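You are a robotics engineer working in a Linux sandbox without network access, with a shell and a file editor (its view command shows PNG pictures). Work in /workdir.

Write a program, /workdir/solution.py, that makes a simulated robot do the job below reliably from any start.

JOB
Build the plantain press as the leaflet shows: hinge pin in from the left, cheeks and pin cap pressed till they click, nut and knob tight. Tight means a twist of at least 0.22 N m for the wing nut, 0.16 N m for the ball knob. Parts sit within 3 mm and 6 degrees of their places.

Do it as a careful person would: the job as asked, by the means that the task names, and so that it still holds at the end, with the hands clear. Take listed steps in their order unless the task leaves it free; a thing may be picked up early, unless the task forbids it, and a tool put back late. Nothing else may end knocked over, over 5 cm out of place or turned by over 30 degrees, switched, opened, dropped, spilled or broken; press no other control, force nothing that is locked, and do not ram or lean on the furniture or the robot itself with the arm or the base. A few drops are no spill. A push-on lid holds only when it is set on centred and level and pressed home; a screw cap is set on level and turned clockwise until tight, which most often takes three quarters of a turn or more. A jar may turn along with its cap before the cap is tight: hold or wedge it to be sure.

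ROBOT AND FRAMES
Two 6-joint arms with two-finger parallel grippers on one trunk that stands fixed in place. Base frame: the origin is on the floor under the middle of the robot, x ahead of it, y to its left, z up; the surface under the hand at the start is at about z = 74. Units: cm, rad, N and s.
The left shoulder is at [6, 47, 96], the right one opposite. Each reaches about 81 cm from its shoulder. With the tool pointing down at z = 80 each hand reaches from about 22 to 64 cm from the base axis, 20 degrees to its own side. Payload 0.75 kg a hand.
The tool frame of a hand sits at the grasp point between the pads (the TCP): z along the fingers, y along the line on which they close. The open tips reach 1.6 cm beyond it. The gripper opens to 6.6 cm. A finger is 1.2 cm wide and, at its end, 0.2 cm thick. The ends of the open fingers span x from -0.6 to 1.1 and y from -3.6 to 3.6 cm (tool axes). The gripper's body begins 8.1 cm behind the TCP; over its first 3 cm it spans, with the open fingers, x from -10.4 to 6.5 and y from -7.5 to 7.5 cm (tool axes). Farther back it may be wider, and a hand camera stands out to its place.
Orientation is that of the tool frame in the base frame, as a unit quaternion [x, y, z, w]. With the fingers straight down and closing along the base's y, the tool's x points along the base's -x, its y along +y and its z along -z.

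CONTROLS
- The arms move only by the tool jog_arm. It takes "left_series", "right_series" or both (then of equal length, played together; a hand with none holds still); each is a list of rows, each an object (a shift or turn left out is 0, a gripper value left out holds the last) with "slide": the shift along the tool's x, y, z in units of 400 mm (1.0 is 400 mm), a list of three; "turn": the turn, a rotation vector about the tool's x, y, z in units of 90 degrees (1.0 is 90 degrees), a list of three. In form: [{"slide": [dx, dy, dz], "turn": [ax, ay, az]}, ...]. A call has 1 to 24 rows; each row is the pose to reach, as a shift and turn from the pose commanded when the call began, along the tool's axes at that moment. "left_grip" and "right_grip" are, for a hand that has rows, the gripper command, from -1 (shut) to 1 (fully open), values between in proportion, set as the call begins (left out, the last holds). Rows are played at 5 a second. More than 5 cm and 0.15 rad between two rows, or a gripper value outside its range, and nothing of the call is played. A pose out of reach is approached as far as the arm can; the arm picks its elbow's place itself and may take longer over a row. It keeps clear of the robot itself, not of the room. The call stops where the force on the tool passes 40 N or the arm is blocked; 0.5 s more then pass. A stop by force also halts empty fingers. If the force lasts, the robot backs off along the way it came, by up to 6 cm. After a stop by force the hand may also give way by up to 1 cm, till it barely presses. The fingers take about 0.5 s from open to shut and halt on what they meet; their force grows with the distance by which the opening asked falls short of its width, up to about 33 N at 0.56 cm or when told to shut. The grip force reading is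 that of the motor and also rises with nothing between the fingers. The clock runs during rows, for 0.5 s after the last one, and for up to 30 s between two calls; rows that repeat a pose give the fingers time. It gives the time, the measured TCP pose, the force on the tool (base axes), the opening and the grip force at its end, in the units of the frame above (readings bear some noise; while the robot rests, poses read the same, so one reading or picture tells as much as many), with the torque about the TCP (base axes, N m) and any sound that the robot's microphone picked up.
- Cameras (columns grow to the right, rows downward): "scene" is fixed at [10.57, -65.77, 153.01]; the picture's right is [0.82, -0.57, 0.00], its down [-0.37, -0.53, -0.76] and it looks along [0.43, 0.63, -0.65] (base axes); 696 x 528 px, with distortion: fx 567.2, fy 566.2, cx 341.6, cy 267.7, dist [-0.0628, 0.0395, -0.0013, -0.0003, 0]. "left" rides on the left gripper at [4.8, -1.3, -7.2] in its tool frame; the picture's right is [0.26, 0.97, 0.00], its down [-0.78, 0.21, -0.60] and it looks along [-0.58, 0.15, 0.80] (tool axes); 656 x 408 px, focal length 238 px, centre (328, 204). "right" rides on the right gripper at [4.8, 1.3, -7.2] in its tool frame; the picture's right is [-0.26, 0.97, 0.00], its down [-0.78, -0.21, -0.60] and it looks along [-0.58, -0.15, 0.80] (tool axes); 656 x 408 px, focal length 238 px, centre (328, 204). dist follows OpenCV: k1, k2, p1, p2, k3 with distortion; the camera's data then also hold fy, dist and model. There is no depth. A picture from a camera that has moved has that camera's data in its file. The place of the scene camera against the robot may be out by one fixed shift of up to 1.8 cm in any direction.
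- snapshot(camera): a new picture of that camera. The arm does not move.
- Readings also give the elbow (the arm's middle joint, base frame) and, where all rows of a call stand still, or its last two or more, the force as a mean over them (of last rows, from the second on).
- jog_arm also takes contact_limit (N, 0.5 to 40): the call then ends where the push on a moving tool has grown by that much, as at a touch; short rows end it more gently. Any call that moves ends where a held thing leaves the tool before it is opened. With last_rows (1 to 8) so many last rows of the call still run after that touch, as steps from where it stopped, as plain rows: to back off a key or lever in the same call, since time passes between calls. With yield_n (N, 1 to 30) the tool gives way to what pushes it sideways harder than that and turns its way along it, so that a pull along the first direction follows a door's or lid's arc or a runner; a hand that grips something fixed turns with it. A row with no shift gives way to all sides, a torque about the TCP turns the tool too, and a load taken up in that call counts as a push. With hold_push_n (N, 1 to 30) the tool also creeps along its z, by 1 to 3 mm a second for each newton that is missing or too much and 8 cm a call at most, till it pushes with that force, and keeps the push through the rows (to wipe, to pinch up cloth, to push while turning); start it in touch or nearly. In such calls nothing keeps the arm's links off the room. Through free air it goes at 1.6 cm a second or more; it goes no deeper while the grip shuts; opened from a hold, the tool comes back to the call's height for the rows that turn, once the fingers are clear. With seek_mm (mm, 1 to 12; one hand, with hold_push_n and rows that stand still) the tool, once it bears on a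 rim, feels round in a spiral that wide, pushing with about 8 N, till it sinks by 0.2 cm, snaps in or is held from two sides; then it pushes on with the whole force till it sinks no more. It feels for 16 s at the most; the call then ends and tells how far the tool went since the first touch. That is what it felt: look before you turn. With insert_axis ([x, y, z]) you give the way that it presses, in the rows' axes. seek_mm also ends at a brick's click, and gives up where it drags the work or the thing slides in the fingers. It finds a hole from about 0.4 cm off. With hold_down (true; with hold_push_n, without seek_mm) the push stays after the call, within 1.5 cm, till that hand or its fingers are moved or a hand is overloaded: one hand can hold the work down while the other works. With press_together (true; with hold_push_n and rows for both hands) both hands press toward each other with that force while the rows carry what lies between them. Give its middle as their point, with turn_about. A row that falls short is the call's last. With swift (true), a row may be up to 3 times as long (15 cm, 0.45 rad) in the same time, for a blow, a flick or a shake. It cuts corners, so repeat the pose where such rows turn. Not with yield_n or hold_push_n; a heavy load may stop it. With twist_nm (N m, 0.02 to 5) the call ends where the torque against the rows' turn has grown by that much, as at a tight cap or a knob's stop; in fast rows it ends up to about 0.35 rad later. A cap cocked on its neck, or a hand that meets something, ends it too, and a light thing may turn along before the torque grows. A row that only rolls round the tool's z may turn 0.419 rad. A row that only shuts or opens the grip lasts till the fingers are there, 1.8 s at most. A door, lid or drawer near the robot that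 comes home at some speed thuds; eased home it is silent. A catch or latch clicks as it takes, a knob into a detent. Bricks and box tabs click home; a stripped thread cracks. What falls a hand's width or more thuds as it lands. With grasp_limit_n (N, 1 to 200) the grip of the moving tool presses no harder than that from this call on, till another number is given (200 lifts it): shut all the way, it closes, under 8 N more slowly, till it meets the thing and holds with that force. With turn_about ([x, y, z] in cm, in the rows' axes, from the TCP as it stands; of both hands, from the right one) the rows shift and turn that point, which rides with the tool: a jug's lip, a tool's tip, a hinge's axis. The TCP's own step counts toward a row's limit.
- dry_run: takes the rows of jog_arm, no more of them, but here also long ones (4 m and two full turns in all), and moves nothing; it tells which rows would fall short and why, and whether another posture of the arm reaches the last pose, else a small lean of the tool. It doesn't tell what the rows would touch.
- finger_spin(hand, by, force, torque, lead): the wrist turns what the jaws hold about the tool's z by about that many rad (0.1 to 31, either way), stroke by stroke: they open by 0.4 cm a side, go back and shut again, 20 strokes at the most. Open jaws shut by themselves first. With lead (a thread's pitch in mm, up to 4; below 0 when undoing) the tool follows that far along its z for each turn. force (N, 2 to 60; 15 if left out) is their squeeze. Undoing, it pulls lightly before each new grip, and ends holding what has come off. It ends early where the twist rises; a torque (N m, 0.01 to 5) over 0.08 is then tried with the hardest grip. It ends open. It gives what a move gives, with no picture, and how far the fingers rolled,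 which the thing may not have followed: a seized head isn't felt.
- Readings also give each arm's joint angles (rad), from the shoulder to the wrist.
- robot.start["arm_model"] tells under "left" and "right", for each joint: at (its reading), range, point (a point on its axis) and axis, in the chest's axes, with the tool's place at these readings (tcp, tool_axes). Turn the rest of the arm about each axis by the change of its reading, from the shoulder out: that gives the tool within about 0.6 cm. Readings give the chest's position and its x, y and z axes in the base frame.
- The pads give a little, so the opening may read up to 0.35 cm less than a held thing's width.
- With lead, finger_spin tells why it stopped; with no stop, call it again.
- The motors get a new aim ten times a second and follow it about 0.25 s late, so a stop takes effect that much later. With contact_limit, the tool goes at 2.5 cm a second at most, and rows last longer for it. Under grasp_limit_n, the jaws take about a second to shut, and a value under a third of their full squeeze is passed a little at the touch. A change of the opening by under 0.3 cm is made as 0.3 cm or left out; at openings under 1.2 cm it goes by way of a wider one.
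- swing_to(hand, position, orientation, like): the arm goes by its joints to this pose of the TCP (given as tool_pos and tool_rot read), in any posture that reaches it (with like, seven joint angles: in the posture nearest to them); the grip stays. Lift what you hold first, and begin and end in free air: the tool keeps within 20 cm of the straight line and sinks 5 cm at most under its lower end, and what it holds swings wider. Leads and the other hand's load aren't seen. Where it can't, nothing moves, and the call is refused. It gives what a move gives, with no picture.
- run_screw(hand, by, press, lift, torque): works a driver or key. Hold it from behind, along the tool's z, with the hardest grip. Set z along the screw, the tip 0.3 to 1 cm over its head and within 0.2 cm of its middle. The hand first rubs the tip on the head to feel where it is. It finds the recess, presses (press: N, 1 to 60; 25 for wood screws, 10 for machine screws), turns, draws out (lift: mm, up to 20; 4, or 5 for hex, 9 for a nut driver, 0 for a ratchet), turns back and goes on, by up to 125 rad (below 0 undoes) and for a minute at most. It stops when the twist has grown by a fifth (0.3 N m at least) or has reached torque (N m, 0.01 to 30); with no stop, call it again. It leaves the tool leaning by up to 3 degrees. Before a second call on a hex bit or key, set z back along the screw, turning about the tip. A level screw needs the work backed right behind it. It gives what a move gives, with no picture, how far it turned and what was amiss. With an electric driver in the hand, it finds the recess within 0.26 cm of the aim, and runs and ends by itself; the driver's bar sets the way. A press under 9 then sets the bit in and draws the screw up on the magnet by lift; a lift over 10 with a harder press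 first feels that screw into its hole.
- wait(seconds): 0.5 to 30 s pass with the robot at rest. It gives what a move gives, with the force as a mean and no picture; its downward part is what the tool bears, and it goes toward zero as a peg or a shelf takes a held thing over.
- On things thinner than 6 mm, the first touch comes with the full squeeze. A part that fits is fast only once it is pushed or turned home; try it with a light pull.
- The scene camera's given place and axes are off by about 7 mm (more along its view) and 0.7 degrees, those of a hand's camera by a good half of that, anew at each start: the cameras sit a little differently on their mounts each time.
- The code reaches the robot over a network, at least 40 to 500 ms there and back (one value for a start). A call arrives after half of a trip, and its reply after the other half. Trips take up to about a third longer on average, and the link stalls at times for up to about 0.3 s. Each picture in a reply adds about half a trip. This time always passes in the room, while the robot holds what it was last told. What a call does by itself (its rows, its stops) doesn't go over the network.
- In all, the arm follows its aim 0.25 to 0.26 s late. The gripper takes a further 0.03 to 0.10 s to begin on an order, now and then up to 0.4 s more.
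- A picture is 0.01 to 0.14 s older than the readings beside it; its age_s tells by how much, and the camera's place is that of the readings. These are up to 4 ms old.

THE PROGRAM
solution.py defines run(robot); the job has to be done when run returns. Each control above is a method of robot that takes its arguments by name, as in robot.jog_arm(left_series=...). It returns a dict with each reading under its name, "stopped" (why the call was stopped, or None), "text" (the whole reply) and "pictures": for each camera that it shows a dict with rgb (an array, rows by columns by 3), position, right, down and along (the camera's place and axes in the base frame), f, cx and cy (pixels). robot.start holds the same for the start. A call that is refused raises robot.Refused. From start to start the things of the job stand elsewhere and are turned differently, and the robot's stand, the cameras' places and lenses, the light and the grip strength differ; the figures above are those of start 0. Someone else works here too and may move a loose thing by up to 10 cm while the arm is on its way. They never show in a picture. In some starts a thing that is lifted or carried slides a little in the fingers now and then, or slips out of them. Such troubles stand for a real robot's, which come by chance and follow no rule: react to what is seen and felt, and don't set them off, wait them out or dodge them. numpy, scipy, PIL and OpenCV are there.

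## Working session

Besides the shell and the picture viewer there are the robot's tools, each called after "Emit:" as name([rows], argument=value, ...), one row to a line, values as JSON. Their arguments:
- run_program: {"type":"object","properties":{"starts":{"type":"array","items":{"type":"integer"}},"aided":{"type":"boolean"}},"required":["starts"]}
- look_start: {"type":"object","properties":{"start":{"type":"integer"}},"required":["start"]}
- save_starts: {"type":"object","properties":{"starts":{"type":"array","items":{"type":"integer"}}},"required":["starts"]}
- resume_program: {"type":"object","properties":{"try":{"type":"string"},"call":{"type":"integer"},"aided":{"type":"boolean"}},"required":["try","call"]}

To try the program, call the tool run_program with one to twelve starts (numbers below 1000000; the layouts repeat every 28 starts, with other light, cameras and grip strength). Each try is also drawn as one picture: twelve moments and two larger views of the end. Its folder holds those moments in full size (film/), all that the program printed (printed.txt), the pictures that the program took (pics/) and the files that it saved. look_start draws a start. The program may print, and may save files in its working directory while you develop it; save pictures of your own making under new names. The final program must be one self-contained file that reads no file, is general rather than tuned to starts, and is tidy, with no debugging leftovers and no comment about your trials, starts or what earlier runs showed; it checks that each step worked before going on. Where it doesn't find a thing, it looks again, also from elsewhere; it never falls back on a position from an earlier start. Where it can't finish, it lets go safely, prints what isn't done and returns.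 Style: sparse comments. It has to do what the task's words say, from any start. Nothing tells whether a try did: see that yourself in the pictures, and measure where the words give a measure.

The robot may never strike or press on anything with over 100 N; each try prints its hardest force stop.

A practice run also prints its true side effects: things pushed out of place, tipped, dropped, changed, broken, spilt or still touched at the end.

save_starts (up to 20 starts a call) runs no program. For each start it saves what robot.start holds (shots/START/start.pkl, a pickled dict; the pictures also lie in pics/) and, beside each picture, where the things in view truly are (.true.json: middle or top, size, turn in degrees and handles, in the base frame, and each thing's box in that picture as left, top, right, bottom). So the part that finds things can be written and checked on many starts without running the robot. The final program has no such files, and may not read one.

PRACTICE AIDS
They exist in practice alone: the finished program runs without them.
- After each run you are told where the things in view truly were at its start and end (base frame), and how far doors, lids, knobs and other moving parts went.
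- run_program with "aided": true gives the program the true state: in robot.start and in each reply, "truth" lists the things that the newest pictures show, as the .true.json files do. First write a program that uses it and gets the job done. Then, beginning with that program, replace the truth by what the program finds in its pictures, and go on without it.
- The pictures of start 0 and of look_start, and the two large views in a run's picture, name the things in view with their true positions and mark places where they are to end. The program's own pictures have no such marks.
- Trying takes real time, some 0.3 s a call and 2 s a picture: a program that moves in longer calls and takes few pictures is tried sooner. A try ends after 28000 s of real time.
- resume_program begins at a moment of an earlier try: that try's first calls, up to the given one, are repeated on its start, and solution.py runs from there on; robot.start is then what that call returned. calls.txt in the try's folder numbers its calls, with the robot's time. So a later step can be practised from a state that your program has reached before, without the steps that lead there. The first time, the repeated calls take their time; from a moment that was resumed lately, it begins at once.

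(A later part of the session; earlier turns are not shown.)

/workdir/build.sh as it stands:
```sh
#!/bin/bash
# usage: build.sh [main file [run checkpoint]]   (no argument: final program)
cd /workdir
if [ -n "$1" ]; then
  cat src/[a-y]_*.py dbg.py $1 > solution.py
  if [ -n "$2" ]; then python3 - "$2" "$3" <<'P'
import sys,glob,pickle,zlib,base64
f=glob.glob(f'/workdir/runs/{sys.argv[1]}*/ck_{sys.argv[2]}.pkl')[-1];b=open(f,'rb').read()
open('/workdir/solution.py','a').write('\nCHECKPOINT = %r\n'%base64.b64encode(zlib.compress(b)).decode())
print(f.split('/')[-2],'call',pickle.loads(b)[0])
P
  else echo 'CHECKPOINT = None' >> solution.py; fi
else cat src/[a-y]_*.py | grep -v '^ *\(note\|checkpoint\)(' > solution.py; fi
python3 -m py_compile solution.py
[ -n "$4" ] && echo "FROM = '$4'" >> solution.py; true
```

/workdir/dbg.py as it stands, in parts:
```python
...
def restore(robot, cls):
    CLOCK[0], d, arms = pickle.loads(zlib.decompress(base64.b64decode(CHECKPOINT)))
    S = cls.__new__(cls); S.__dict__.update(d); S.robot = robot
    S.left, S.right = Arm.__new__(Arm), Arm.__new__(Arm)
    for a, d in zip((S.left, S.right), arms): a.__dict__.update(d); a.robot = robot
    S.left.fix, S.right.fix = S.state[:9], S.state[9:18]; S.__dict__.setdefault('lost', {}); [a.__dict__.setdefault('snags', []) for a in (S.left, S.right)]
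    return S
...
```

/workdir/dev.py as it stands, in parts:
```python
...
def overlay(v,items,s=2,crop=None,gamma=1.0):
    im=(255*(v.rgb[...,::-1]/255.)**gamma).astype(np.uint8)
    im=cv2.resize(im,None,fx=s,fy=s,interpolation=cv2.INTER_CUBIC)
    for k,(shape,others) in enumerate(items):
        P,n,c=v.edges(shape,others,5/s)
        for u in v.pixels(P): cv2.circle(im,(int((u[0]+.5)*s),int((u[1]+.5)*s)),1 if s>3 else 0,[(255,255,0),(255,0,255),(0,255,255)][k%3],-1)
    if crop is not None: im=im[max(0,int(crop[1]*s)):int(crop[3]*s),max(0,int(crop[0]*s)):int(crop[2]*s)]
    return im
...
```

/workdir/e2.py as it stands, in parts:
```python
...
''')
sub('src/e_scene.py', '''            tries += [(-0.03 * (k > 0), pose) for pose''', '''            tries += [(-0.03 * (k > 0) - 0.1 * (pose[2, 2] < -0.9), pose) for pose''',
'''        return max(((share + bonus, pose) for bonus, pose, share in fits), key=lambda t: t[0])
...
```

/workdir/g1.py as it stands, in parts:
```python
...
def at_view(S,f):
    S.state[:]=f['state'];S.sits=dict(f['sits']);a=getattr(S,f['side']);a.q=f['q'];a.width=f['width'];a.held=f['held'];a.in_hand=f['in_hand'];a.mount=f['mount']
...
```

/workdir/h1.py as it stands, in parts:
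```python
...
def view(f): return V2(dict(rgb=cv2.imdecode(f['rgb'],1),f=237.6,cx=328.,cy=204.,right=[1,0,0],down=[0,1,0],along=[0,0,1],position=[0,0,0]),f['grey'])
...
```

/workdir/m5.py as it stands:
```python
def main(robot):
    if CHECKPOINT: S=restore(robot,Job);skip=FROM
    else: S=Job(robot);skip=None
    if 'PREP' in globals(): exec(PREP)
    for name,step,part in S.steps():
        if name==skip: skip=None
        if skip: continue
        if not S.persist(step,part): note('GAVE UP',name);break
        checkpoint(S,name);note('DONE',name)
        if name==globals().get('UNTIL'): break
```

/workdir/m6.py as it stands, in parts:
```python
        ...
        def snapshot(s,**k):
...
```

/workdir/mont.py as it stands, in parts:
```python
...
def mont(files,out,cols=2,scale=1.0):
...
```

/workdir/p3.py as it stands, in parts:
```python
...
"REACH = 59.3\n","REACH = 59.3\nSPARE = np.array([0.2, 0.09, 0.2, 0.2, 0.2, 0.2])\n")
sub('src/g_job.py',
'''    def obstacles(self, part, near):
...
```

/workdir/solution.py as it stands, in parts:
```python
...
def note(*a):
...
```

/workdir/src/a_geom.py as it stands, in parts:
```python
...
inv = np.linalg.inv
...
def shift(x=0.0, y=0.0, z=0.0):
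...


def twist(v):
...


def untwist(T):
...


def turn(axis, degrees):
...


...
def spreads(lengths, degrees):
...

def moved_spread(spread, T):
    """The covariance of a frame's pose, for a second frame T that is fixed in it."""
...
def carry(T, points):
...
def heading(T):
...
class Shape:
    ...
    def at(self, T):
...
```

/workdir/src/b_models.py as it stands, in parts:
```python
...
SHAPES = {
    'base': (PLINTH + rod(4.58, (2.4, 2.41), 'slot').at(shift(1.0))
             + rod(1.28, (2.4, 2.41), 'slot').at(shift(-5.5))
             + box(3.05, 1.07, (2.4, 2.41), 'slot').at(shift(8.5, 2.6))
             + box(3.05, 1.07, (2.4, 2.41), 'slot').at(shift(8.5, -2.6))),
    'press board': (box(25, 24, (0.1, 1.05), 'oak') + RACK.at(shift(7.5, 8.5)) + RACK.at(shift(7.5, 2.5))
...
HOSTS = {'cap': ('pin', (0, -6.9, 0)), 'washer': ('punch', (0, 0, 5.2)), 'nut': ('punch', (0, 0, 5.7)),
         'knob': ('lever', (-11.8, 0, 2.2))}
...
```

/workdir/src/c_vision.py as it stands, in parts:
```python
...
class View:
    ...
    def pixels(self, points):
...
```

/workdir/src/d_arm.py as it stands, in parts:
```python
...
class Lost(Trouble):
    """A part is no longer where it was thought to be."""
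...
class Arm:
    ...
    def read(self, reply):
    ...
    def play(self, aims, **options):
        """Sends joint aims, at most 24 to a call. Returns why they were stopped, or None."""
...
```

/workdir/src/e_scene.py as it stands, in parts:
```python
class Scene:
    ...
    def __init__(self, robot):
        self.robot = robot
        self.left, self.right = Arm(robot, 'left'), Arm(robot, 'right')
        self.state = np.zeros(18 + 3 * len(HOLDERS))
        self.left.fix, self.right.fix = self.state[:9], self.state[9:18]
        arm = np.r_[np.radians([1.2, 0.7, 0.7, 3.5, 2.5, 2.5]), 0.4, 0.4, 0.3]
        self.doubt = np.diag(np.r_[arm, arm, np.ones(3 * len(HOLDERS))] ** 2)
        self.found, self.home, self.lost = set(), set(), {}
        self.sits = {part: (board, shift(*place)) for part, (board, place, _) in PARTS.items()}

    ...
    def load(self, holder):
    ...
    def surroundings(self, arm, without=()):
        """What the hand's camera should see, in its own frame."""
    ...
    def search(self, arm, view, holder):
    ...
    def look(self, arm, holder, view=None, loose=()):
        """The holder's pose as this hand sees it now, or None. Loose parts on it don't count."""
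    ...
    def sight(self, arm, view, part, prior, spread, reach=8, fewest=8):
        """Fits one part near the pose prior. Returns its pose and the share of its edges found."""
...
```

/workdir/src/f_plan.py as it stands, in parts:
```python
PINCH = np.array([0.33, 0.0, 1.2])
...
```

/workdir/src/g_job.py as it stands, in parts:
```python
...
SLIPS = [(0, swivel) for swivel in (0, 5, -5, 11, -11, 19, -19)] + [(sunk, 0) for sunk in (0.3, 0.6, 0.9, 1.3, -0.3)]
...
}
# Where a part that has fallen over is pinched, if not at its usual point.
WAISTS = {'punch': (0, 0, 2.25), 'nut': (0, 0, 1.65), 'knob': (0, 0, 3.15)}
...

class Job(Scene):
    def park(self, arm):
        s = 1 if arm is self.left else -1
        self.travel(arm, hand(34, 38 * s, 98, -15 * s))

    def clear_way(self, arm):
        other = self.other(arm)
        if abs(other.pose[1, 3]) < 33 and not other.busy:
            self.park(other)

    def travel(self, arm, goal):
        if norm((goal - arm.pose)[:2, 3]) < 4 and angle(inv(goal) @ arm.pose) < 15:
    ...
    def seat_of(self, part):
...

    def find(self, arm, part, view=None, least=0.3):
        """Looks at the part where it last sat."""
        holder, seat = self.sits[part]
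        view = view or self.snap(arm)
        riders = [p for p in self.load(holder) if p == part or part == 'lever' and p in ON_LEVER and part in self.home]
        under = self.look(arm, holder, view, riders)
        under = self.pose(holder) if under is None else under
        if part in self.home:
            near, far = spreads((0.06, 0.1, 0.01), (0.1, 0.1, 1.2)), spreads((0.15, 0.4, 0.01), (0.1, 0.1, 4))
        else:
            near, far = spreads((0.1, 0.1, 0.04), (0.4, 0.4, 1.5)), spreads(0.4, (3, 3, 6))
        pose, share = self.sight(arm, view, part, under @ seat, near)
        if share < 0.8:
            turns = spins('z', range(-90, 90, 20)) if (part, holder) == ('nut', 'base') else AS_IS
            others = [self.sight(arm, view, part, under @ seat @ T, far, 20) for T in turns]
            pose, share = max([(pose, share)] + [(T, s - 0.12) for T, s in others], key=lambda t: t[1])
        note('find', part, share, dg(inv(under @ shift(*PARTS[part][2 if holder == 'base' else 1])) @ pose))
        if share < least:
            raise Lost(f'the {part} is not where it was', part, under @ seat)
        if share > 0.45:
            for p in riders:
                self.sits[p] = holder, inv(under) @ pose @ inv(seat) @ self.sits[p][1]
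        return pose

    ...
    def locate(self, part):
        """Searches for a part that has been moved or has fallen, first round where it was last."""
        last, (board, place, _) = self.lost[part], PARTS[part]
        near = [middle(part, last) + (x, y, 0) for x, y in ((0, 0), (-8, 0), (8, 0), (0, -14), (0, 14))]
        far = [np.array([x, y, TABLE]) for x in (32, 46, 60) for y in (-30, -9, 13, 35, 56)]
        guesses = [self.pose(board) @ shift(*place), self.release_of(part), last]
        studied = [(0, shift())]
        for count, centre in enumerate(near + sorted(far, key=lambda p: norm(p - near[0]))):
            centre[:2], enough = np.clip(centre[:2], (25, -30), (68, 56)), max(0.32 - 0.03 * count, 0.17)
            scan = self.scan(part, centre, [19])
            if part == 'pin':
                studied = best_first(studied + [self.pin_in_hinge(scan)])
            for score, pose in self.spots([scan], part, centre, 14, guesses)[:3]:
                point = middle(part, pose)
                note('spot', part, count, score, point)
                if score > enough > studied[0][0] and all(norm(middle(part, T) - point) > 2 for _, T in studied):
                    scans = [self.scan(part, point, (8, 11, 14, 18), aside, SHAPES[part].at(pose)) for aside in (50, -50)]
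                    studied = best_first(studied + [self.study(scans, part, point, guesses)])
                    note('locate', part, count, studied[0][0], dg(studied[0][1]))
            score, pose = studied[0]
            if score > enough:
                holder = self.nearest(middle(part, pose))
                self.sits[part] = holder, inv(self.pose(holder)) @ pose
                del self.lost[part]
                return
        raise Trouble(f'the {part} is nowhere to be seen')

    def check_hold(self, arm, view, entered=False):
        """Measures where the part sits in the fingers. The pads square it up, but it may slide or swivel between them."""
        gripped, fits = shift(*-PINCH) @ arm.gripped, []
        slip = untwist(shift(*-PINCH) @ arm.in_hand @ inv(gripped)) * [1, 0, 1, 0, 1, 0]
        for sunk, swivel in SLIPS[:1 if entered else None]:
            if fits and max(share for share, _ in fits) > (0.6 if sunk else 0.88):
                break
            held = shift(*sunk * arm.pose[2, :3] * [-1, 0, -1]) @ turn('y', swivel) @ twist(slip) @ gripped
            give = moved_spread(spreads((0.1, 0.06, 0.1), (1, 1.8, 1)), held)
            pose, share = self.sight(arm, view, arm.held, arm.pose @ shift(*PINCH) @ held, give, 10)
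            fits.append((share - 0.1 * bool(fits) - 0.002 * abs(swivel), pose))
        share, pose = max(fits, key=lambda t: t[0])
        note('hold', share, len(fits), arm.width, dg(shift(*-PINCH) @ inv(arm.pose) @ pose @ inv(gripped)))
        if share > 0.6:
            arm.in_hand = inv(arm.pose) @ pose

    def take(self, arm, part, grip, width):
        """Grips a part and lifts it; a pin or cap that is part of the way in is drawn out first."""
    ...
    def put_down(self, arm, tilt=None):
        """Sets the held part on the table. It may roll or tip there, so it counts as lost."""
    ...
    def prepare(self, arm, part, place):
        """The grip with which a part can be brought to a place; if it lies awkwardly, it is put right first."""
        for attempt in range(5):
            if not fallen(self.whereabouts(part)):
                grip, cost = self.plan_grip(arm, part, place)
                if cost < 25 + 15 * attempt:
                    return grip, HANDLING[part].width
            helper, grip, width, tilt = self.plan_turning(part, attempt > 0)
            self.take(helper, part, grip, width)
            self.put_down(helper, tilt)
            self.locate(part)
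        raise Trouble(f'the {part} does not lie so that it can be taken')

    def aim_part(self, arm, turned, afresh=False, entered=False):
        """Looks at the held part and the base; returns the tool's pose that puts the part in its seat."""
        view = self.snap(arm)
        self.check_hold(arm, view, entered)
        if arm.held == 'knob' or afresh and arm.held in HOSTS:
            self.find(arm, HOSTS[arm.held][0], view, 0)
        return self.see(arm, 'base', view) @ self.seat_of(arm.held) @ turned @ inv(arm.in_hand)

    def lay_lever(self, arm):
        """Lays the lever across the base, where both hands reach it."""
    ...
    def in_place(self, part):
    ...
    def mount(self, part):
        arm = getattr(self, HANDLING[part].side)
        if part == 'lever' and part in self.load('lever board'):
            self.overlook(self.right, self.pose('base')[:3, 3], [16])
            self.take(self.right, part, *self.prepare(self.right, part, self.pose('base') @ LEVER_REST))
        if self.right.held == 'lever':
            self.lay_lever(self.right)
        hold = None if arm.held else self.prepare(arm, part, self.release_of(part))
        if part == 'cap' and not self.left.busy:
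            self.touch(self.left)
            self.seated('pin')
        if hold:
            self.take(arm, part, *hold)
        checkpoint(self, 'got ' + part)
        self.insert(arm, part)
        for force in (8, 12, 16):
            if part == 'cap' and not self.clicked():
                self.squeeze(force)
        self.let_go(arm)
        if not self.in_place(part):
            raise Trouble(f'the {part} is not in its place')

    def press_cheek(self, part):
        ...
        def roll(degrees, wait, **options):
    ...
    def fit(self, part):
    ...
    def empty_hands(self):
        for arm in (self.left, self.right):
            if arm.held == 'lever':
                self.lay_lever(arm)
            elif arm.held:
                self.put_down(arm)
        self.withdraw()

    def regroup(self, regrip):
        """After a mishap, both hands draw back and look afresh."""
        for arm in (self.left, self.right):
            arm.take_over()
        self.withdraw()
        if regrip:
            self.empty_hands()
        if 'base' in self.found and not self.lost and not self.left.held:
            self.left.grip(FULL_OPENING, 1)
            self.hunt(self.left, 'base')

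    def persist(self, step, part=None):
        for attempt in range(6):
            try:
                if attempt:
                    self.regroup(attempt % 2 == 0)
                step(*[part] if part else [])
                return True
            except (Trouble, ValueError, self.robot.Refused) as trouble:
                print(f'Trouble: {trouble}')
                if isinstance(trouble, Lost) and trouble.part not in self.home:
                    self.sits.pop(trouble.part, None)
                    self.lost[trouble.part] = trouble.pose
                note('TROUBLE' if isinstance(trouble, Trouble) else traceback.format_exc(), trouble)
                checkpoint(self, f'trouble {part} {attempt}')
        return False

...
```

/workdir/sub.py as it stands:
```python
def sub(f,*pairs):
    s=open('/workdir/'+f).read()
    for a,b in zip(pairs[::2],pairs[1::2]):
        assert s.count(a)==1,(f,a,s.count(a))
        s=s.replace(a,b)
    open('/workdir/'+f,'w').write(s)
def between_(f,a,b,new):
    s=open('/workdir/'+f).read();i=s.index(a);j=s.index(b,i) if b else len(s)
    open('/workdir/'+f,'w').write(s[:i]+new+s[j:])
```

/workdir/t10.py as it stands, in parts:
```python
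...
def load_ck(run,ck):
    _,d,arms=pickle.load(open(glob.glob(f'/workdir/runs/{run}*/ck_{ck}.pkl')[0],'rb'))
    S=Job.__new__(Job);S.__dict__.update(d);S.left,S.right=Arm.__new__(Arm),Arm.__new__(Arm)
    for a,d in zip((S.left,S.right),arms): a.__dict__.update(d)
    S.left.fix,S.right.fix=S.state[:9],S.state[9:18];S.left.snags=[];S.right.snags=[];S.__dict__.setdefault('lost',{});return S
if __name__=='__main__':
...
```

```bash
cd /workdir && python3 - <<'P'
from sub import *
between_('src/g_job.py','        for sunk, swivel in SLIPS[','        share, pose = max(fits','''        for sunk, swivel in SLIPS[:1 if entered else None]:
            held = shift(*sunk * arm.pose[2, :3] * [-1, 0, -1]) @ turn('y', swivel) @ twist(slip) @ gripped
            prior, give = arm.pose @ shift(*PINCH) @ held, moved_spread(spreads((0.1, 0.06, 0.1), (1, 1.8, 1)), held)
            pose, share = self.sight(arm, view, arm.held, prior, give, 10)
            off = untwist(inv(prior) @ pose)
            fits.append((share - 0.015 * off @ inv(give) @ off - 0.05 * bool(fits) - 0.002 * abs(swivel), pose))
            if fits[-1][0] > 0.92:
                break
''')
sub('src/g_job.py',"    def find(self, arm, part, view=None, least=0.3):\n        \"\"\"Looks at the part where it last sat.\"\"\"\n",
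"    def find(self, arm, part, view=None, needed=True):\n        \"\"\"Looks at the part where it last sat.\"\"\"\n",
"""        if share < least:
            raise Lost(""","""        if needed and share < (0.65 if part == 'lever' else 0.3 if part == 'nut' or part in self.strayed else 0.55):
            raise Lost(""",
"self.find(arm, HOSTS[arm.held][0], view, 0)","self.find(arm, HOSTS[arm.held][0], view, needed=False)",
"""                del self.lost[part]
""","""                del self.lost[part]
                self.strayed.add(part)
""")
sub('src/e_scene.py',"self.found, self.home, self.lost = set(), set(), {}","self.found, self.home, self.strayed, self.lost = set(), set(), set(), {}")
sub('dbg.py',"S.__dict__.setdefault('lost', {});","S.__dict__.setdefault('lost', {}); S.__dict__.setdefault('strayed', set());")
sub('t10.py',"S.__dict__.setdefault('lost',{});","S.__dict__.setdefault('lost',{});S.__dict__.setdefault('strayed',set());")
P
python3 - <<'P'
import glob,re,collections
D=collections.defaultdict(list)
for f in sorted(glob.glob('/workdir/runs/06[023]*/notes.txt')):
    last=None
    for l in open(f):
        m=re.search(r'v(\d+)\] hold ',l)
        if m: last=m.group(1)
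        m=re.search(r'v(\d+)\] find (.*?) ([\d.]+) \[',l)
        if m and m.group(1)!=last: D[m.group(2)].append((float(m.group(3)),f.split('/')[3][9:],m.group(1)))
for p,v in D.items(): print('find',p,len(v),[x if x[0]<.7 else x[0] for x in sorted(v)[:7]])
P
awk '/checkpoint trouble lever 1/{p=1} p' runs/063_start65/notes.txt | grep -v ' look \| hold \| over \| probe \| stir ' | head -40 | cut -c1-150
```

```text
find right cheek 106 [(0.0, '47', '25'), 0.72, 0.73, 0.74, 0.75, 0.77, 0.78]
find left cheek 96 [0.72, 0.73, 0.74, 0.74, 0.75, 0.77, 0.77]
find cup 96 [0.73, 0.79, 0.84, 0.84, 0.86, 0.86, 0.86]
find stop 96 [0.98, 0.98, 0.98, 0.99, 0.99, 0.99, 0.99]
find punch 108 [(0.15, '36', '65'), (0.23, '36', '75'), (0.42, '36', '74'), (0.44, '36', '92'), (0.44, '36', '93'), (0.5, '36', '64'), (0.56, '36', '82')]
find lever 317 [(0.41, '65', '72'), (0.46, '65', '74'), (0.47, '65', '223'), (0.48, '65', '147'), (0.52, '65', '150'), (0.52, '65', '226'), (0.53, '65', '149')]
find pin 99 [(0.51, '49', '91'), (0.52, '49', '92'), (0.57, '49', '86'), (0.59, '54', '86'), (0.6, '66', '87'), (0.61, '66', '86'), (0.62, '36', '136')]
find cap 90 [0.8, 0.82, 0.84, 0.85, 0.88, 0.9, 0.9]
find washer 90 [0.76, 0.84, 0.86, 0.86, 0.86, 0.86, 0.87]
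find nut 189 [(0.08, '59', '128'), (0.42, '40', '124'), (0.51, '39', '119'), (0.52, '40', '123'), (0.53, '36', '170'), (0.53, '51', '119'), (0.53, '58', '118')]
find knob 182 [0.7, 0.72, 0.74, 0.74, 0.76, 0.76, 0.77]
[446 916s v143] checkpoint trouble lever 1
[461 952s v147] find lever 0.48 [-11.25   4.83  -3.37  -0.25   0.31  89.28]
[467 969s v148] base [35.78  8.44 -0.63]
[467 969s v148] grip lever 6.61 0 3.67
[471 980s v149] find lever 0.53 [-11.25   4.71  -3.37  -0.38   0.43  90.31]
[473 983s v150] find lever 0.52 [-11.25   4.72  -3.38  -1.03   1.1   89.8 ]
[475 989s v150] at grip [-0.07 -0.02 -0.   -0.19  0.12  0.02]
[476 990s v150] width 3.54
[478 994s v151] checkpoint got lever
[584 1203s v185] TROUBLE the lever does not go in
[584 1203s v185] checkpoint trouble lever 2
[588 1212s v185] checkpoint got lever
[692 1416s v219] TROUBLE the lever does not go in
[692 1416s v219] checkpoint trouble lever 3
[707 1452s v223] find lever 0.47 [-11.13   4.77  -3.43  -0.96   0.59  89.61]
[713 1469s v224] base [35.8   8.47 -0.42]
[713 1469s v224] grip lever 7.01 0 3.67
[717 1481s v225] find lever 0.55 [-11.13   4.68  -3.43  -1.1    0.74  90.4 ]
[719 1484s v226] find lever 0.52 [-11.13   4.74  -3.41  -1.47   1.14  89.4 ]
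[722 1491s v226] at grip [-0.01 -0.    0.01  0.05  0.16 -0.08]
[723 1493s v226] width 3.54
[725 1497s v227] checkpoint got lever
[832 1710s v261] TROUBLE the lever does not go in
[832 1710s v261] checkpoint trouble lever 4
[836 1720s v261] checkpoint got lever
[939 1920s v295] TROUBLE the lever does not go in
[939 1920s v295] checkpoint trouble lever 5
[939 1920s v295] GAVE UP lever
```

```bash
cd /workdir && python3 - <<'P'
from sub import *
sub('src/g_job.py',"share < (0.65 if part == 'lever' else 0.3 if part == 'nut' or part in self.strayed else 0.55):","share < LEAST_SEEN.get(part, 0.3 if part in self.strayed else 0.55):",
"# Where a part that has fallen over","# The share of its edges that a part must show, where that differs from the others'.\nLEAST_SEEN = {'lever': 0.65, 'pin': 0.35, 'nut': 0.3}\n# Where a part that has fallen over")
P
cat > g3.py <<'P'
exec(open('/workdir/g1.py').read().split("if __name__=='__main__':\n  for d")[0])
run='063_start65';F=load(run);S=load_ck(run,'punch');ims=[]
for k in (64,73,148,149,224,225):
    f=F[k];a=at_view(S,f);v=view(f);v.fits=[]
    under=S.look(a,'base',v,['punch','lever']);out=[]
    for h in (0,15,30,-15,-30):
        T,s=S.sight(a,v,'punch',under@S.seat_of('punch')@turn('z',h),spreads((0.1, 0.1, 0.04), (0.4, 0.4, 6)));out.append('%d: %.2f %.1f'%(h,s,heading(inv(under)@T)))
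        if h==0: c=v.pixels(carry(inv(a.pose@a.mount)@T,(0,0,4)));ims.append(overlay(v,[(SHAPES['punch'].at(inv(a.pose@a.mount)@T),S.surroundings(a,['punch']))],3,(max(c[0]-70,0),max(c[1]-60,0),max(c[0]-70,0)+140,max(c[1]-60,0)+120)))
    print(k,*out,sep='   ')
mont(ims,'v/a.png',3)
P
python3 g3.py | grep -v look
```

```text
64   0: 0.81 0.7   15: 0.82 6.5   30: 0.77 23.7   -15: 0.81 -3.0   -30: 0.79 -30.7
73   0: 0.97 -1.1   15: 0.94 15.2   30: 0.94 28.9   -15: 0.96 -14.6   -30: 0.94 -30.2
148   0: 0.00 -0.0   15: 0.00 15.0   30: 0.00 30.0   -15: 0.00 -15.0   -30: 0.00 -30.0
149   0: 0.86 7.0   15: 0.90 10.6   30: 0.75 26.1   -15: 0.72 -13.3   -30: 0.66 -30.5
224   0: 0.00 -0.0   15: 0.00 15.0   30: 0.00 30.0   -15: 0.00 -15.0   -30: 0.00 -30.0
225   0: 0.84 7.8   15: 0.84 12.3   30: 0.62 28.6   -15: 0.64 -15.4   -30: 0.61 -29.0
```

View /workdir/v/a.png

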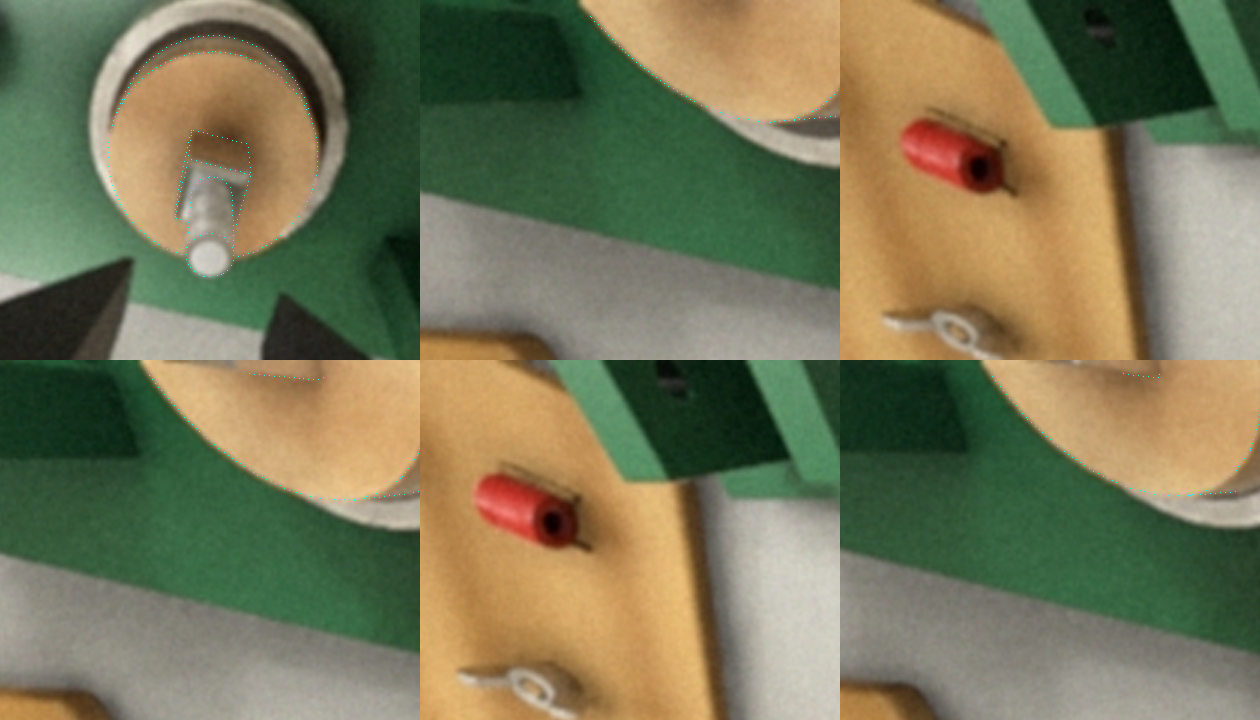

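```bash
cd /workdir && python3 - <<'P'
import glob,re,collections
for f in sorted(glob.glob('/workdir/runs/0[56]*/notes.txt')):
    L=open(f).read().split('\n');part=None;out=[];loc=False
    for l in L:
        m=re.search(r'\] find (.*?) ([\d.]+) \[',l)
        if m: part=m.group(1)
        if re.search(r'\] (locate|LOCATED) punch',l): loc=True
        m=re.search(r'\] width ([\d.]+)',l)
        if m and part=='punch': out.append(m.group(1)+('*' if loc else ''))
    if any('*' in o for o in out) or any(abs(float(o.strip('*'))-1.1)>.04 for o in out): print(f.split('/')[3],out)
P
awk '/TROUBLE the punch has left/{p=1} p' runs/060_start36/notes.txt | grep -v ' look ' | head -80 | cut -c1-150
```

```text
054_start24 ['1.12*']
056_start16 ['1.1*']
056_start30 ['1.1*']
057_start33 ['4.47*', '4.26*', '1.09*']
058_start0 ['1.09', '4.28*', '1.09*']
058_start10 ['1.1', '4.32*', '1.1*']
058_start2 ['1.09', '4.31*', '4.31*', '1.12*']
058_start4 ['1.1', '4.41*', '4.26*', '1.1*']
058_start5 ['1.12', '4.32*', '1.12*']
058_start6 ['1.1', '4.31*', '4.26*', '1.11*']
058_start8 ['1.09', '4.32*', '1.12*']
060_start36 ['1.11', '4.34*', '4.56*', '4.31*', '1.11*']
061_start2 ['1.09', '4.31*', '4.31*', '1.09*']
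[174 332s v57] TROUBLE the punch has left the fingers
[174 332s v57] checkpoint trouble punch 0
[181 344s v58] scan 0.63 [33.2 28.  73.8] 0.56 [33.2 27.9 73.8] 0.73 [34.9 28.4 76.4] 0.72 [34.9 28.4 76.4] 0.78 [35.  28.5 76.9] 0.55 [32.2 29.6 77.1
[181 344s v58] scan square [0.8  0.79 0.79 0.75]
[183 353s v59] scan 0.57 [35.  28.4 76.8] 0.62 [33.  27.9 74.2] 0.62 [33.  27.9 74.2] 0.56 [35.  28.5 76. ] 0.62 [34.7 28.2 76.1] 0.55 [32.1 29.4 76.9
[183 353s v59] scan square [0.61 0.58 0.6  0.62]
[183 353s v59] locate punch 0 0.77 0.67 [ 33.01  27.95  74.27   0.33  -4.42 -36.45]
[186 358s v60] scan 0.62 [33.  28.  74.1] 0.64 [33.1 28.  74. ] 0.56 [32.2 29.5 76.3] 0.54 [35.1 28.5 76. ] 0.39 [31.5 27.2 76.2] 0.70 [31.9 29.4 77. 
[186 358s v60] scan square [0.7  0.77 0.75 0.76]
[188 366s v61] scan 0.69 [31.9 29.3 77. ] 0.52 [32.9 28.  74.1] 0.47 [32.9 28.  74. ] 0.69 [34.8 28.3 76. ] 0.46 [34.9 27.9 76. ] 0.56 [32.6 26.4 77. 
[188 366s v61] scan square [0.75 0.74 0.72 0.72]
[188 366s v61] locate punch 1 0.74 0.72 [ 34.54  28.36  77.44  99.49 -81.04 -40.59]
[191 372s v62] scan 0.45 [54.3 30.8 75.4] 0.49 [52.5 31.2 77.4] 0.43 [52.6 31.2 77.4] 0.56 [52.5 31.2 78.6] 0.38 [52.8 41.9 78.3]
[191 372s v62] scan square [0.56 0.47 0.51 0.48]
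[191 372s v62] locate punch 2 0.53 0.72 [ 34.54  28.36  77.44  99.49 -81.04 -40.59]
[194 383s v63] scan 0.47 [51.8 29.9 78.8]
[194 383s v63] scan square [0.43 0.33 0.37 0.42]
[194 383s v63] locate punch 3 0.4 0.72 [ 34.54  28.36  77.44  99.49 -81.04 -40.59]
[194 383s v63] turning punch 17.1 left [ 32.28  27.76  77.05 -17.18 130.09   7.83] 4.43 49
[198 406s v64] find punch 0.5 [ -7.47   0.05   2.69  96.1  -89.33 -42.02]
[200 409s v65] find punch 0.15 [ -7.52   0.13   2.8   96.27 -89.1  -42.22]
[200 409s v65] TROUBLE the punch is not where it was
[200 409s v65] checkpoint trouble punch 1
[210 429s v66] scan 0.65 [34.1 28.5 77.9] 0.61 [33.  28.  74.1] 0.60 [33.1 27.9 74. ] 0.60 [32.1 29.5 76.3] 0.40 [32.7 26.1 76.2] 0.72 [31.8 29.4 77. 
[210 429s v66] scan square [0.7  0.7  0.69 0.73]
[212 440s v67] scan 0.67 [31.8 29.3 77. ] 0.52 [33.1 27.7 74.1] 0.54 [33.  28.1 74. ] 0.63 [34.7 28.2 76. ] 0.63 [34.7 28.1 76. ] 0.57 [32.5 26.4 77.1
[212 440s v67] scan square [0.77 0.72 0.71 0.72]
[212 440s v67] locate punch 0 0.7 0.72 [ 34.45  28.37  77.41  98.65 -81.5  -41.28]
[215 446s v68] scan 0.53 [33.8 28.2 78. ] 0.46 [33.  27.7 74. ] 0.47 [33.  27.9 74. ] 0.58 [32.2 29.5 76.3] 0.55 [34.9 27.9 76.2] 0.61 [32.1 26.5 77.3
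[215 446s v68] scan square [0.74 0.76 0.76 0.73]
[217 456s v69] scan 0.68 [32.  29.5 77. ] 0.53 [32.9 28.1 74. ] 0.52 [32.9 28.1 74. ] 0.54 [35.  28.4 76. ] 0.63 [34.7 28.2 76. ] 0.55 [32.  29.5 77. 
[217 456s v69] scan square [0.59 0.61 0.58 0.56]
[217 456s v69] locate punch 1 0.73 0.72 [ 34.45  28.37  77.41  98.65 -81.5  -41.28]
[220 462s v70] scan 0.74 [34.3 28.4 77.6] 0.45 [33.1 28.  74.1] 0.76 [34.8 28.3 76.1] 0.48 [32.4 29.5 76.2] 0.76 [34.8 28.3 77. ] 0.77 [34.7 28.5 77. 
[220 462s v70] scan square [0.81 0.78 0.76 0.75]
[222 472s v71] scan 0.63 [34.5 28.4 77.3] 0.59 [33.  28.  74.2] 0.61 [33.  28.  74.2] 0.52 [34.8 28.3 76.2] 0.49 [34.8 27.9 76.1] 0.64 [31.9 29.4 76.9
[222 472s v71] scan square [0.68 0.67 0.69 0.69]
[222 472s v71] locate punch 2 0.78 0.72 [ 34.45  28.37  77.41  98.65 -81.5  -41.28]
[225 478s v72] scan 0.56 [33.9 27.9 78.1] 0.54 [31.6 28.8 77.3] 0.41 [41.1 -2.7 77.3]
[225 478s v72] scan square [0.58 0.54 0.56 0.55]
[227 490s v73] scan 0.72 [34.1 28.5 78.1] 0.53 [33.  27.9 74.2] 0.53 [33.  27.9 74.2] 0.58 [34.8 28.2 76. ] 0.61 [34.7 28.2 76.1] 0.60 [32.  29.4 77. 
[227 490s v73] scan square [0.66 0.67 0.68 0.67]
[227 490s v73] locate punch 3 0.63 0.72 [ 34.45  28.37  77.41  98.65 -81.5  -41.28]
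[227 490s v73] turning punch 17.18 left [ 32.16  27.79  77.04 -16.28 130.18   7.42] 4.43 49
[231 510s v74] find punch 0.42 [ -7.55  -0.06   2.6   91.32 -90.24 -43.38]
[233 513s v75] find punch 0.23 [ -6.81   0.2    2.31  94.21 -87.81 -44.27]
[233 513s v75] TROUBLE the punch is not where it was
[233 513s v75] checkpoint trouble punch 2
[241 530s v76] scan 0.75 [34.3 28.4 77.5] 0.60 [32.9 28.  74.1] 0.60 [34.6 28.3 76.2] 0.59 [32.  29.5 76.4] 0.70 [31.8 29.4 77. ] 0.67 [32.3 26.5 77.3
[241 530s v76] scan square [0.66 0.76 0.69 0.67]
[243 540s v77] scan 0.76 [34.2 28.5 77.6] 0.59 [32.9 28.  74.2] 0.64 [32.9 28.  74.2] 0.55 [34.8 28.3 76.1] 0.50 [34.7 28.  76.1] 0.41 [35.2 28.5 76.9
[243 540s v77] scan square [0.72 0.72 0.69 0.72]
[243 540s v77] locate punch 0 0.81 0.78 [  34.18   28.47   77.59   85.97 -106.54  -17.09]
[246 546s v78] scan 0.60 [34.4 28.3 77.5] 0.49 [32.9 27.8 74.1] 0.56 [32.1 29.5 76.3] 0.59 [31.  28.  76.3] 0.77 [31.3 28.7 77.3] 0.64 [32.2 26.5 77.2
[246 546s v78] scan square [0.82 0.79 0.84 0.85]
[248 556s v79] scan 0.73 [31.5 28.7 77. ] 0.54 [32.7 28.1 74.1] 0.53 [32.8 28.1 74. ] 0.43 [35.3 28.4 75.8] 0.63 [34.6 28.4 76.1] 0.68 [34.4 28.5 77.4
[248 556s v79] scan square [0.72 0.69 0.69 0.7 ]
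[248 556s v79] locate punch 1 0.82 0.79 [ 31.51  28.66  77.   137.69  24.99  60.55]
[251 561s v80] scan 0.87 [34.7 28.4 77. ] 0.47 [33.  27.9 73.9] 0.72 [34.8 28.5 76.1] 0.43 [32.4 29.5 76.4] 0.79 [34.8 28.5 77. ] 0.48 [47.8 38.5 78.7
[251 561s v80] scan square [0.83 0.74 0.83 0.76]
[253 572s v81] scan 0.62 [34.5 28.5 77.2] 0.61 [32.9 28.  74.2] 0.61 [32.9 28.  74.2] 0.54 [34.8 28.4 76.1] 0.52 [34.8 28.  76.1] 0.60 [32.  29.5 77.1
[253 572s v81] scan square [0.57 0.57 0.58 0.6 ]
[253 572s v81] locate punch 2 0.88 0.79 [ 31.51  28.66  77.   137.69  24.99  60.55]
[253 572s v81] turning punch 15.81 left [  33.7    27.8    76.47  -30.83 -163.32   -3.79] 4.43 -14
[256 584s v82] find punch 0.56 [ -9.53   0.68   1.82 137.41  17.82  57.93]
[258 587s v83] find punch 0.57 [ -9.5    0.73   1.8  137.54  17.88  57.94]
[259 590s v83] at grip [-0.02  0.04  0.09 -0.12  0.04 -0.34]
[260 592s v83] width 4.34
[262 596s v84] hold 0.45 12 4.34 [ 0.2   0.21 -0.09  1.22  2.16  2.14]
[262 596s v84] rest punch 14.04 [ 26.23  23.4   78.59 135.58   2.06  51.81] [  28.06   21.92   77.96  -57.02 -156.65   -7.  ]
[264 602s v85] hold 0.51 12 4.34 [ 0.2   0.25 -0.05  1.09  2.58  1.34]
[267 609s v85] put [-0.21 -0.19  0.1   0.13  0.02 -0.05] [-0.2  0.7  0.2]
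[272 618s v86] scan 0.78 [26.1 24.1 78.2] 0.59 [27.6 22.9 74.2] 0.57 [27.6 23.1 73.9] 0.72 [29.1 22.4 76.1] 0.71 [29.1 22.6 77.4] 0.57 [25.9 22.8 77.1
[272 618s v86] scan square [0.73 0.73 0.74 0.73]
[274 629s v87] scan 0.67 [26.3 24.1 78.1] 0.48 [27.6 22.9 74. ] 0.50 [27.5 22.9 73.9] 0.67 [29.1 22.4 76.1] 0.42 [27.7 24.7 76.4] 0.41 [27.6 24.7 76.4
[274 629s v87] scan square [0.69 0.69 0.69 0.67]
[274 629s v87] locate punch 0 0.79 0.7 [ 29.1   22.37  76.11  34.33 -79.34 -79.85]
[277 634s v88] scan 0.72 [26.2 24.1 78.2] 0.53 [27.4 23.  74. ] 0.54 [27.7 23.2 73.9] 0.60 [29.2 22.4 76.2] 0.69 [25.7 23.5 77.2] 0.49 [29.4 22.3 77.1
[277 634s v88] scan square [0.81 0.78 0.77 0.78]
[279 644s v89] scan 0.69 [26.3 24.2 78.1] 0.51 [27.6 23.  74.1] 0.47 [27.5 22.9 73.9] 0.58 [29.  22.2 76.2] 0.38 [27.7 24.6 76.3] 0.40 [27.5 24.7 76.2
```

```bash
cd /workdir && python3 - <<'P'
from sub import *
sub('src/g_job.py',"""        if not self.in_place(part):
            self.mount(part)
""","""        if part == 'lever' != self.left.held and 'punch' not in self.home:
            self.fit('punch')
        # Only the fingers can set the punch's stem square to the lever.
        if part == 'punch' or not self.in_place(part):
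            self.mount(part)
""","""            if arm.held == 'lever':
                self.lay_lever(arm)
""","""            if arm.held == 'lever':
                self.home.discard('punch')
                self.lay_lever(arm)
""","""            self.take(helper, part, grip, width)
            self.put_down(helper, tilt)
""","""            self.righting = True
            self.take(helper, part, grip, width)
            self.put_down(helper, tilt)
""","""                if cost < 25 + 15 * attempt:
""","""                if cost < 25 + 15 * attempt:
                    self.righting = False
""","""        if regrip:
            self.empty_hands()
""","""        if regrip or self.righting:
            self.empty_hands()
""","class Job(Scene):\n","class Job(Scene):\n    righting = False\n\n",
"except (Trouble, ValueError, self.robot.Refused)","except (Trouble, ValueError, LookupError, self.robot.Refused)")
P
./build.sh m5.py 063_start65 trouble_lever_1 lever && cat >> solution.py <<'P'
PREP='''
S.regroup_=S.regroup
try: S.regroup(True)
except Lost as e:
    note('TROUBLE',e);S.sits.pop(e.part,None);S.lost[e.part]=e.pose;S.regroup(False)
'''
UNTIL='pin'
P
```

```text
063_start65 call 446
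```

Emit:
resume_program(try="063_start65", call=446)

```text
start 65: the program ran to its end; ended at 1052 s after 45 calls; force stops 0; side effects: press punch is still touched; picture: runs/064_start65/film.png
truly, at the start (base frame, cm): press base middle [55.2, 8.9, 75.2], turned -89.0 degrees; lever stop middle [48.8, 36.6, 77.7], turned -80.0 degrees; cup mould middle [66.2, 27.7, 76.6], turned -80.0 degrees; punch middle [52.0, 25.0, 78.8], turned -80.0 degrees; press lever middle [48.2, -22.6, 78.1], turned -117.0 degrees; hinge pin middle [56.7, 34.9, 76.8], turned 10.0 degrees; thick washer middle [45.2, -11.5, 76.3], turned -117.0 degrees; hinge cheek middle [63.6, 41.9, 79.4], turned -80.0 degrees; hinge cheek middle [64.7, 36.0, 79.4], turned -80.0 degrees; pin cap middle [48.1, -5.7, 76.2], turned -26.0 degrees; wing nut middle [54.6, -10.7, 76.3], turned -117.0 degrees; ball knob middle [60.7, -15.4, 77.7], turned -117.0 degrees; lever board middle [51.9, -16.0, 75.4], turned -117.0 degrees
truly, at the end (base frame, cm): press base middle [35.8, 8.4, 75.2], turned -90.0 degrees; lever stop middle [30.3, 8.5, 77.5], turned -130.0 degrees; cup mould middle [36.8, 8.5, 77.1], turned -130.0 degrees; punch middle [36.7, 8.6, 86.2], turned -179.0 degrees; press lever middle [25.7, 20.7, 77.5], turned 0.0 degrees; hinge pin middle [56.5, 35.0, 76.8], turned 11.0 degrees; thick washer middle [45.2, -11.5, 76.3], turned -117.0 degrees; hinge cheek middle [44.3, 11.0, 79.0], turned -90.0 degrees; hinge cheek middle [44.3, 5.8, 79.0], turned -90.0 degrees; wing nut middle [54.6, -10.7, 76.3], turned -117.0 degrees; ball knob middle [60.7, -15.4, 77.7], turned -117.0 degrees; lever board middle [51.9, -16.0, 75.4], turned -117.0 degrees;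 press board middle [57.6, 32.3, 75.4], turned -79.0 degrees
[491 1052s v9] FAIL File "solution.py", line 1658, in fit self.mount(part) File "solution.py", line 1487, in mount checkpoint(self, 'got ' + part) File "solution.py", line 1771, in checkpoint pickle.d
```

```bash
cd /workdir && sed -i '/^S.regroup_=/d' solution.py && grep -v ' look ' runs/064_start65/notes.txt | cut -c1-170
```

```text
[453 935s v0] hold 0.32 12 3.54 [-0.02  0.02 -0.05  0.1   7.86 -0.09]
[455 940s v1] hold 0.28 12 3.54 [ 0.12  0.02 -0.02 -0.09  8.06 -0.13]
[457 944s v2] hold 0.26 12 3.54 [ 0.15  0.01 -0.04 -0.28  8.23 -0.1 ]
[461 952s v3] find lever 0.49 [-11.09   4.53  -3.35  -0.98   0.55  89.62]
[461 952s v3] TROUBLE the lever is not where it was
[470 974s v4] spot lever 0 0.61 [26.1  20.22 75.9 ]
[480 1008s v6] study 0.87 [-0.   0.1  1. ] 0.49 [0.  0.2 1. ] 0.56 [-0.  -0.2 -1. ] 0.20 [0.  0.4 0.9] 0.58 [ 0.  -0.1 -1. ] 0.24 [-0.  -0.4 -0.9]
[480 1008s v6] locate lever 0 0.82 [25.84 22.44 75.39 -7.24  6.11 89.56]
[480 1008s v6] spot lever 0 0.53 [ 49.1  -22.56  76.5 ]
[480 1008s v6] spot lever 0 0.49 [25.3  11.42 78.22]
[480 1008s v6] grip punch 0.31 0 0.31
[483 1035s v7] find punch 0.82 [ -0.17   0.15  -0.    -0.08  -0.35 -88.99]
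[485 1038s v8] find punch 0.8 [ -0.18   0.14   0.01  -0.13  -0.34 -87.99]
[488 1046s v8] at grip [ 0.02 -0.    0.1   0.19 -0.32 -0.22]
[489 1048s v8] width 1.1
[491 1052s v9] hold 0.95 1 1.1 [ 0.01  0.01 -0.12 -0.23 -0.19 -0.01]
[491 1052s v9] FAIL File "solution.py", line 1658, in fit self.mount(part) File "solution.py", line 1487, in mount checkpoint(self, 'got ' + part) File "solution.py", lin
```

Emit:
resume_program(try="063_start65", call=446)

```text
start 65: the program ran to its end; ended at 1260 s after 152 calls; force stops 0; side effects: none; picture: runs/065_start65/film.png
truly, at the start (base frame, cm): press base middle [55.2, 8.9, 75.2], turned -89.0 degrees; lever stop middle [48.8, 36.6, 77.7], turned -80.0 degrees; cup mould middle [66.2, 27.7, 76.6], turned -80.0 degrees; punch middle [52.0, 25.0, 78.8], turned -80.0 degrees; press lever middle [48.2, -22.6, 78.1], turned -117.0 degrees; hinge pin middle [56.7, 34.9, 76.8], turned 10.0 degrees; thick washer middle [45.2, -11.5, 76.3], turned -117.0 degrees; hinge cheek middle [63.6, 41.9, 79.4], turned -80.0 degrees; hinge cheek middle [64.7, 36.0, 79.4], turned -80.0 degrees; pin cap middle [48.1, -5.7, 76.2], turned -26.0 degrees; wing nut middle [54.6, -10.7, 76.3], turned -117.0 degrees; ball knob middle [60.7, -15.4, 77.7], turned -117.0 degrees; lever board middle [51.9, -16.0, 75.4], turned -117.0 degrees
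truly, at the end (base frame, cm): press base middle [35.8, 8.4, 75.2], turned -90.0 degrees; lever stop middle [30.3, 8.5, 77.5], turned -130.0 degrees; cup mould middle [36.8, 8.5, 77.1], turned -130.0 degrees; punch middle [36.7, 8.5, 80.5], turned 179.0 degrees; press lever middle [34.6, 8.5, 81.8], turned -91.0 degrees; hinge pin middle [44.3, 8.5, 80.9], turned 180.0 degrees; thick washer middle [45.2, -11.5, 76.3], turned -117.0 degrees; hinge cheek middle [44.3, 11.0, 79.0], turned -90.0 degrees; hinge cheek middle [44.3, 5.8, 79.0], turned -90.0 degrees; pin cap middle [48.1, -5.7, 76.2], turned -26.0 degrees; wing nut middle [54.6, -10.7, 76.3], turned -117.0 degrees; ball knob middle [60.7, -15.4, 77.7], turned -117.0 degrees; press board middle [57.5, 32.3, 75.4], turned -79.0 degrees; lever board middle [51.9, -16.0, 75.4], turned -117.0 degrees; press leaflet middle [81.1, -14.4, 87.3], turned -87.0 degrees
```

```bash
cd /workdir && cp -r src src_bak065 && grep -A12 "above" runs/063_start56/notes.txt | head -30 | cut -c1-150; grep "tighten" runs/063_start56/notes.txt | cut -c1-120; cat > m7.py <<'P'
def truth(S,tag):
    out=S.robot.snapshot(camera='scene');T={t['name']:t for t in out['truth']}
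    note('RESULT',tag,*['%s %s'%(n,T[k].get('yaw')) for n,k in (('base','press base'),('lever','press lever'),('punch','punch'),('nut','wing nut'),('washer','thick washer')) if k in T],'moment',S.left.moment[2],'q5',np.degrees(S.left.q[5]))
    return T
def main(robot):
    S=restore(robot,Job);arm=S.left
    T=truth(S,'start');note('RESULT',T['punch'])
    arm.play([arm.q + arm.slack[:, 0]] * 2);truth(S,'relaxed')
    for k in range(7):
        arm.roll(arm.q+arm.slack[:,0],-3,1);truth(S,'back')
    for k in range(8):
        arm.roll(arm.q+arm.slack[:,0],6,1);truth(S,'forth')
P
./build.sh m7.py 063_start56 spun_nut
```

```text
[420 828s v130] above 0.7 [ 0.06  0.04 -0.69  0.04  0.26  0.06]
[423 834s v130] back 59.44 -0.02 [ 0.05 -0.07] [0.1  0.08]
[428 844s v130] back 237.13 -0.03 [0.02 0.  ] [0.12 0.12 0.08]
[433 854s v130] back 415.24 -0.03 [0.01 0.01] [0.1  0.09 0.08]
[438 864s v130] back 593.01 -0.03 [-0.08  0.11] [0.08 0.11 0.06]
[443 873s v130] back 771.12 -0.04 [-0.02  0.07] [0.11 0.04 0.07]
[448 883s v130] back 948.79 -0.03 [-0.06  0.11] [0.09 0.12 0.12]
[453 893s v130] back 1126.47 0.0 [-0.03  0.04] [0.14 0.08 0.09]
[458 902s v130] back 1304.55 0.02 [-0.05  0.04] [0.13 0.08 0.12]
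[463 912s v130] back 1482.34 0.05 [ 0.   -0.03] [0.1  0.15 0.12]
[468 921s v130] back 1659.98 0.06 [ 0.06 -0.07] [0.07 0.12 0.04]
[473 931s v130] back 1837.76 0.03 [ 0.1  -0.02] [0.13 0.15 0.12]
[478 941s v130] back 2015.38 0.01 [0.03 0.04] [0.1  0.06 0.13]
--
[535 1053s v143] above 0.78 [-0.04  0.01 -0.78 -0.05 -0.34  0.18]
[537 1057s v143]  ROBOT jog_arm ['stopped in row 4 (left hand): the torque grew by the amount asked']
[540 1063s v143] back 102.33 -0.09 [-0.12 -0.09] [ 0.1  -0.04  0.05]
[543 1068s v143] tighten 221.22 60 0.15 0.1 3.54 -36.37
[547 1076s v143] back 304.93 0.0 [-0.11 -0.07] [0.09 0.08 0.12]
[552 1085s v143] back 482.63 -0.04 [-0.08 -0.02] [0.07 0.11 0.09]
[557 1095s v143] back 660.46 0.02 [-0.   -0.12] [0.11 0.03 0.05]
[562 1104s v143] back 838.11 0.05 [-0.04  0.03] [0.11 0.08 0.07]
[567 1114s v143] back 1016.23 0.11 [ 0.01 -0.04] [0.14 0.06 0.11]
[572 1124s v143] back 1193.73 0.13 [-0.07 -0.04] [0.12 0.09 0.11]
[577 1134s v143] back 1371.61 0.16 [-0.01 -0.01] [0.14 0.09 0.07]
[582 1143s v143] back 1548.73 0.15 [ 0.01 -0.1 ] [0.14 0.1  0.14]
[587 1154s v143] back 1726.82 0.04 [ 0.01 -0.02] [0.12 0.09 0.06]
[485 954s v130] tighten 2251.51 60 0.41 0.31 1.62 25.19
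[486 955s v130] tighten 2255.51 5.0 0.41 0.31 1.62 21.19
[487 956s v130] tighten 2259.38 5.0 0.5 0.4 1.62 17.32
[543 1068s v143] tighten 221.22 60 0.15 0.1 3.54 -36.37
[599 1176s v143] tighten 2141.28 60 0.23 0.14 3.48 16.32
[600 1177s v143] tighten 2150.07 9.8 0.28 0.19 3.48 7.53
[601 1179s v143] tighten 2155.44 6.3 0.36 0.27 3.48 2.17
[602 1180s v143] tighten 2159.72 5.0 0.41 0.32 3.48 -2.11
063_start56 call 487
```

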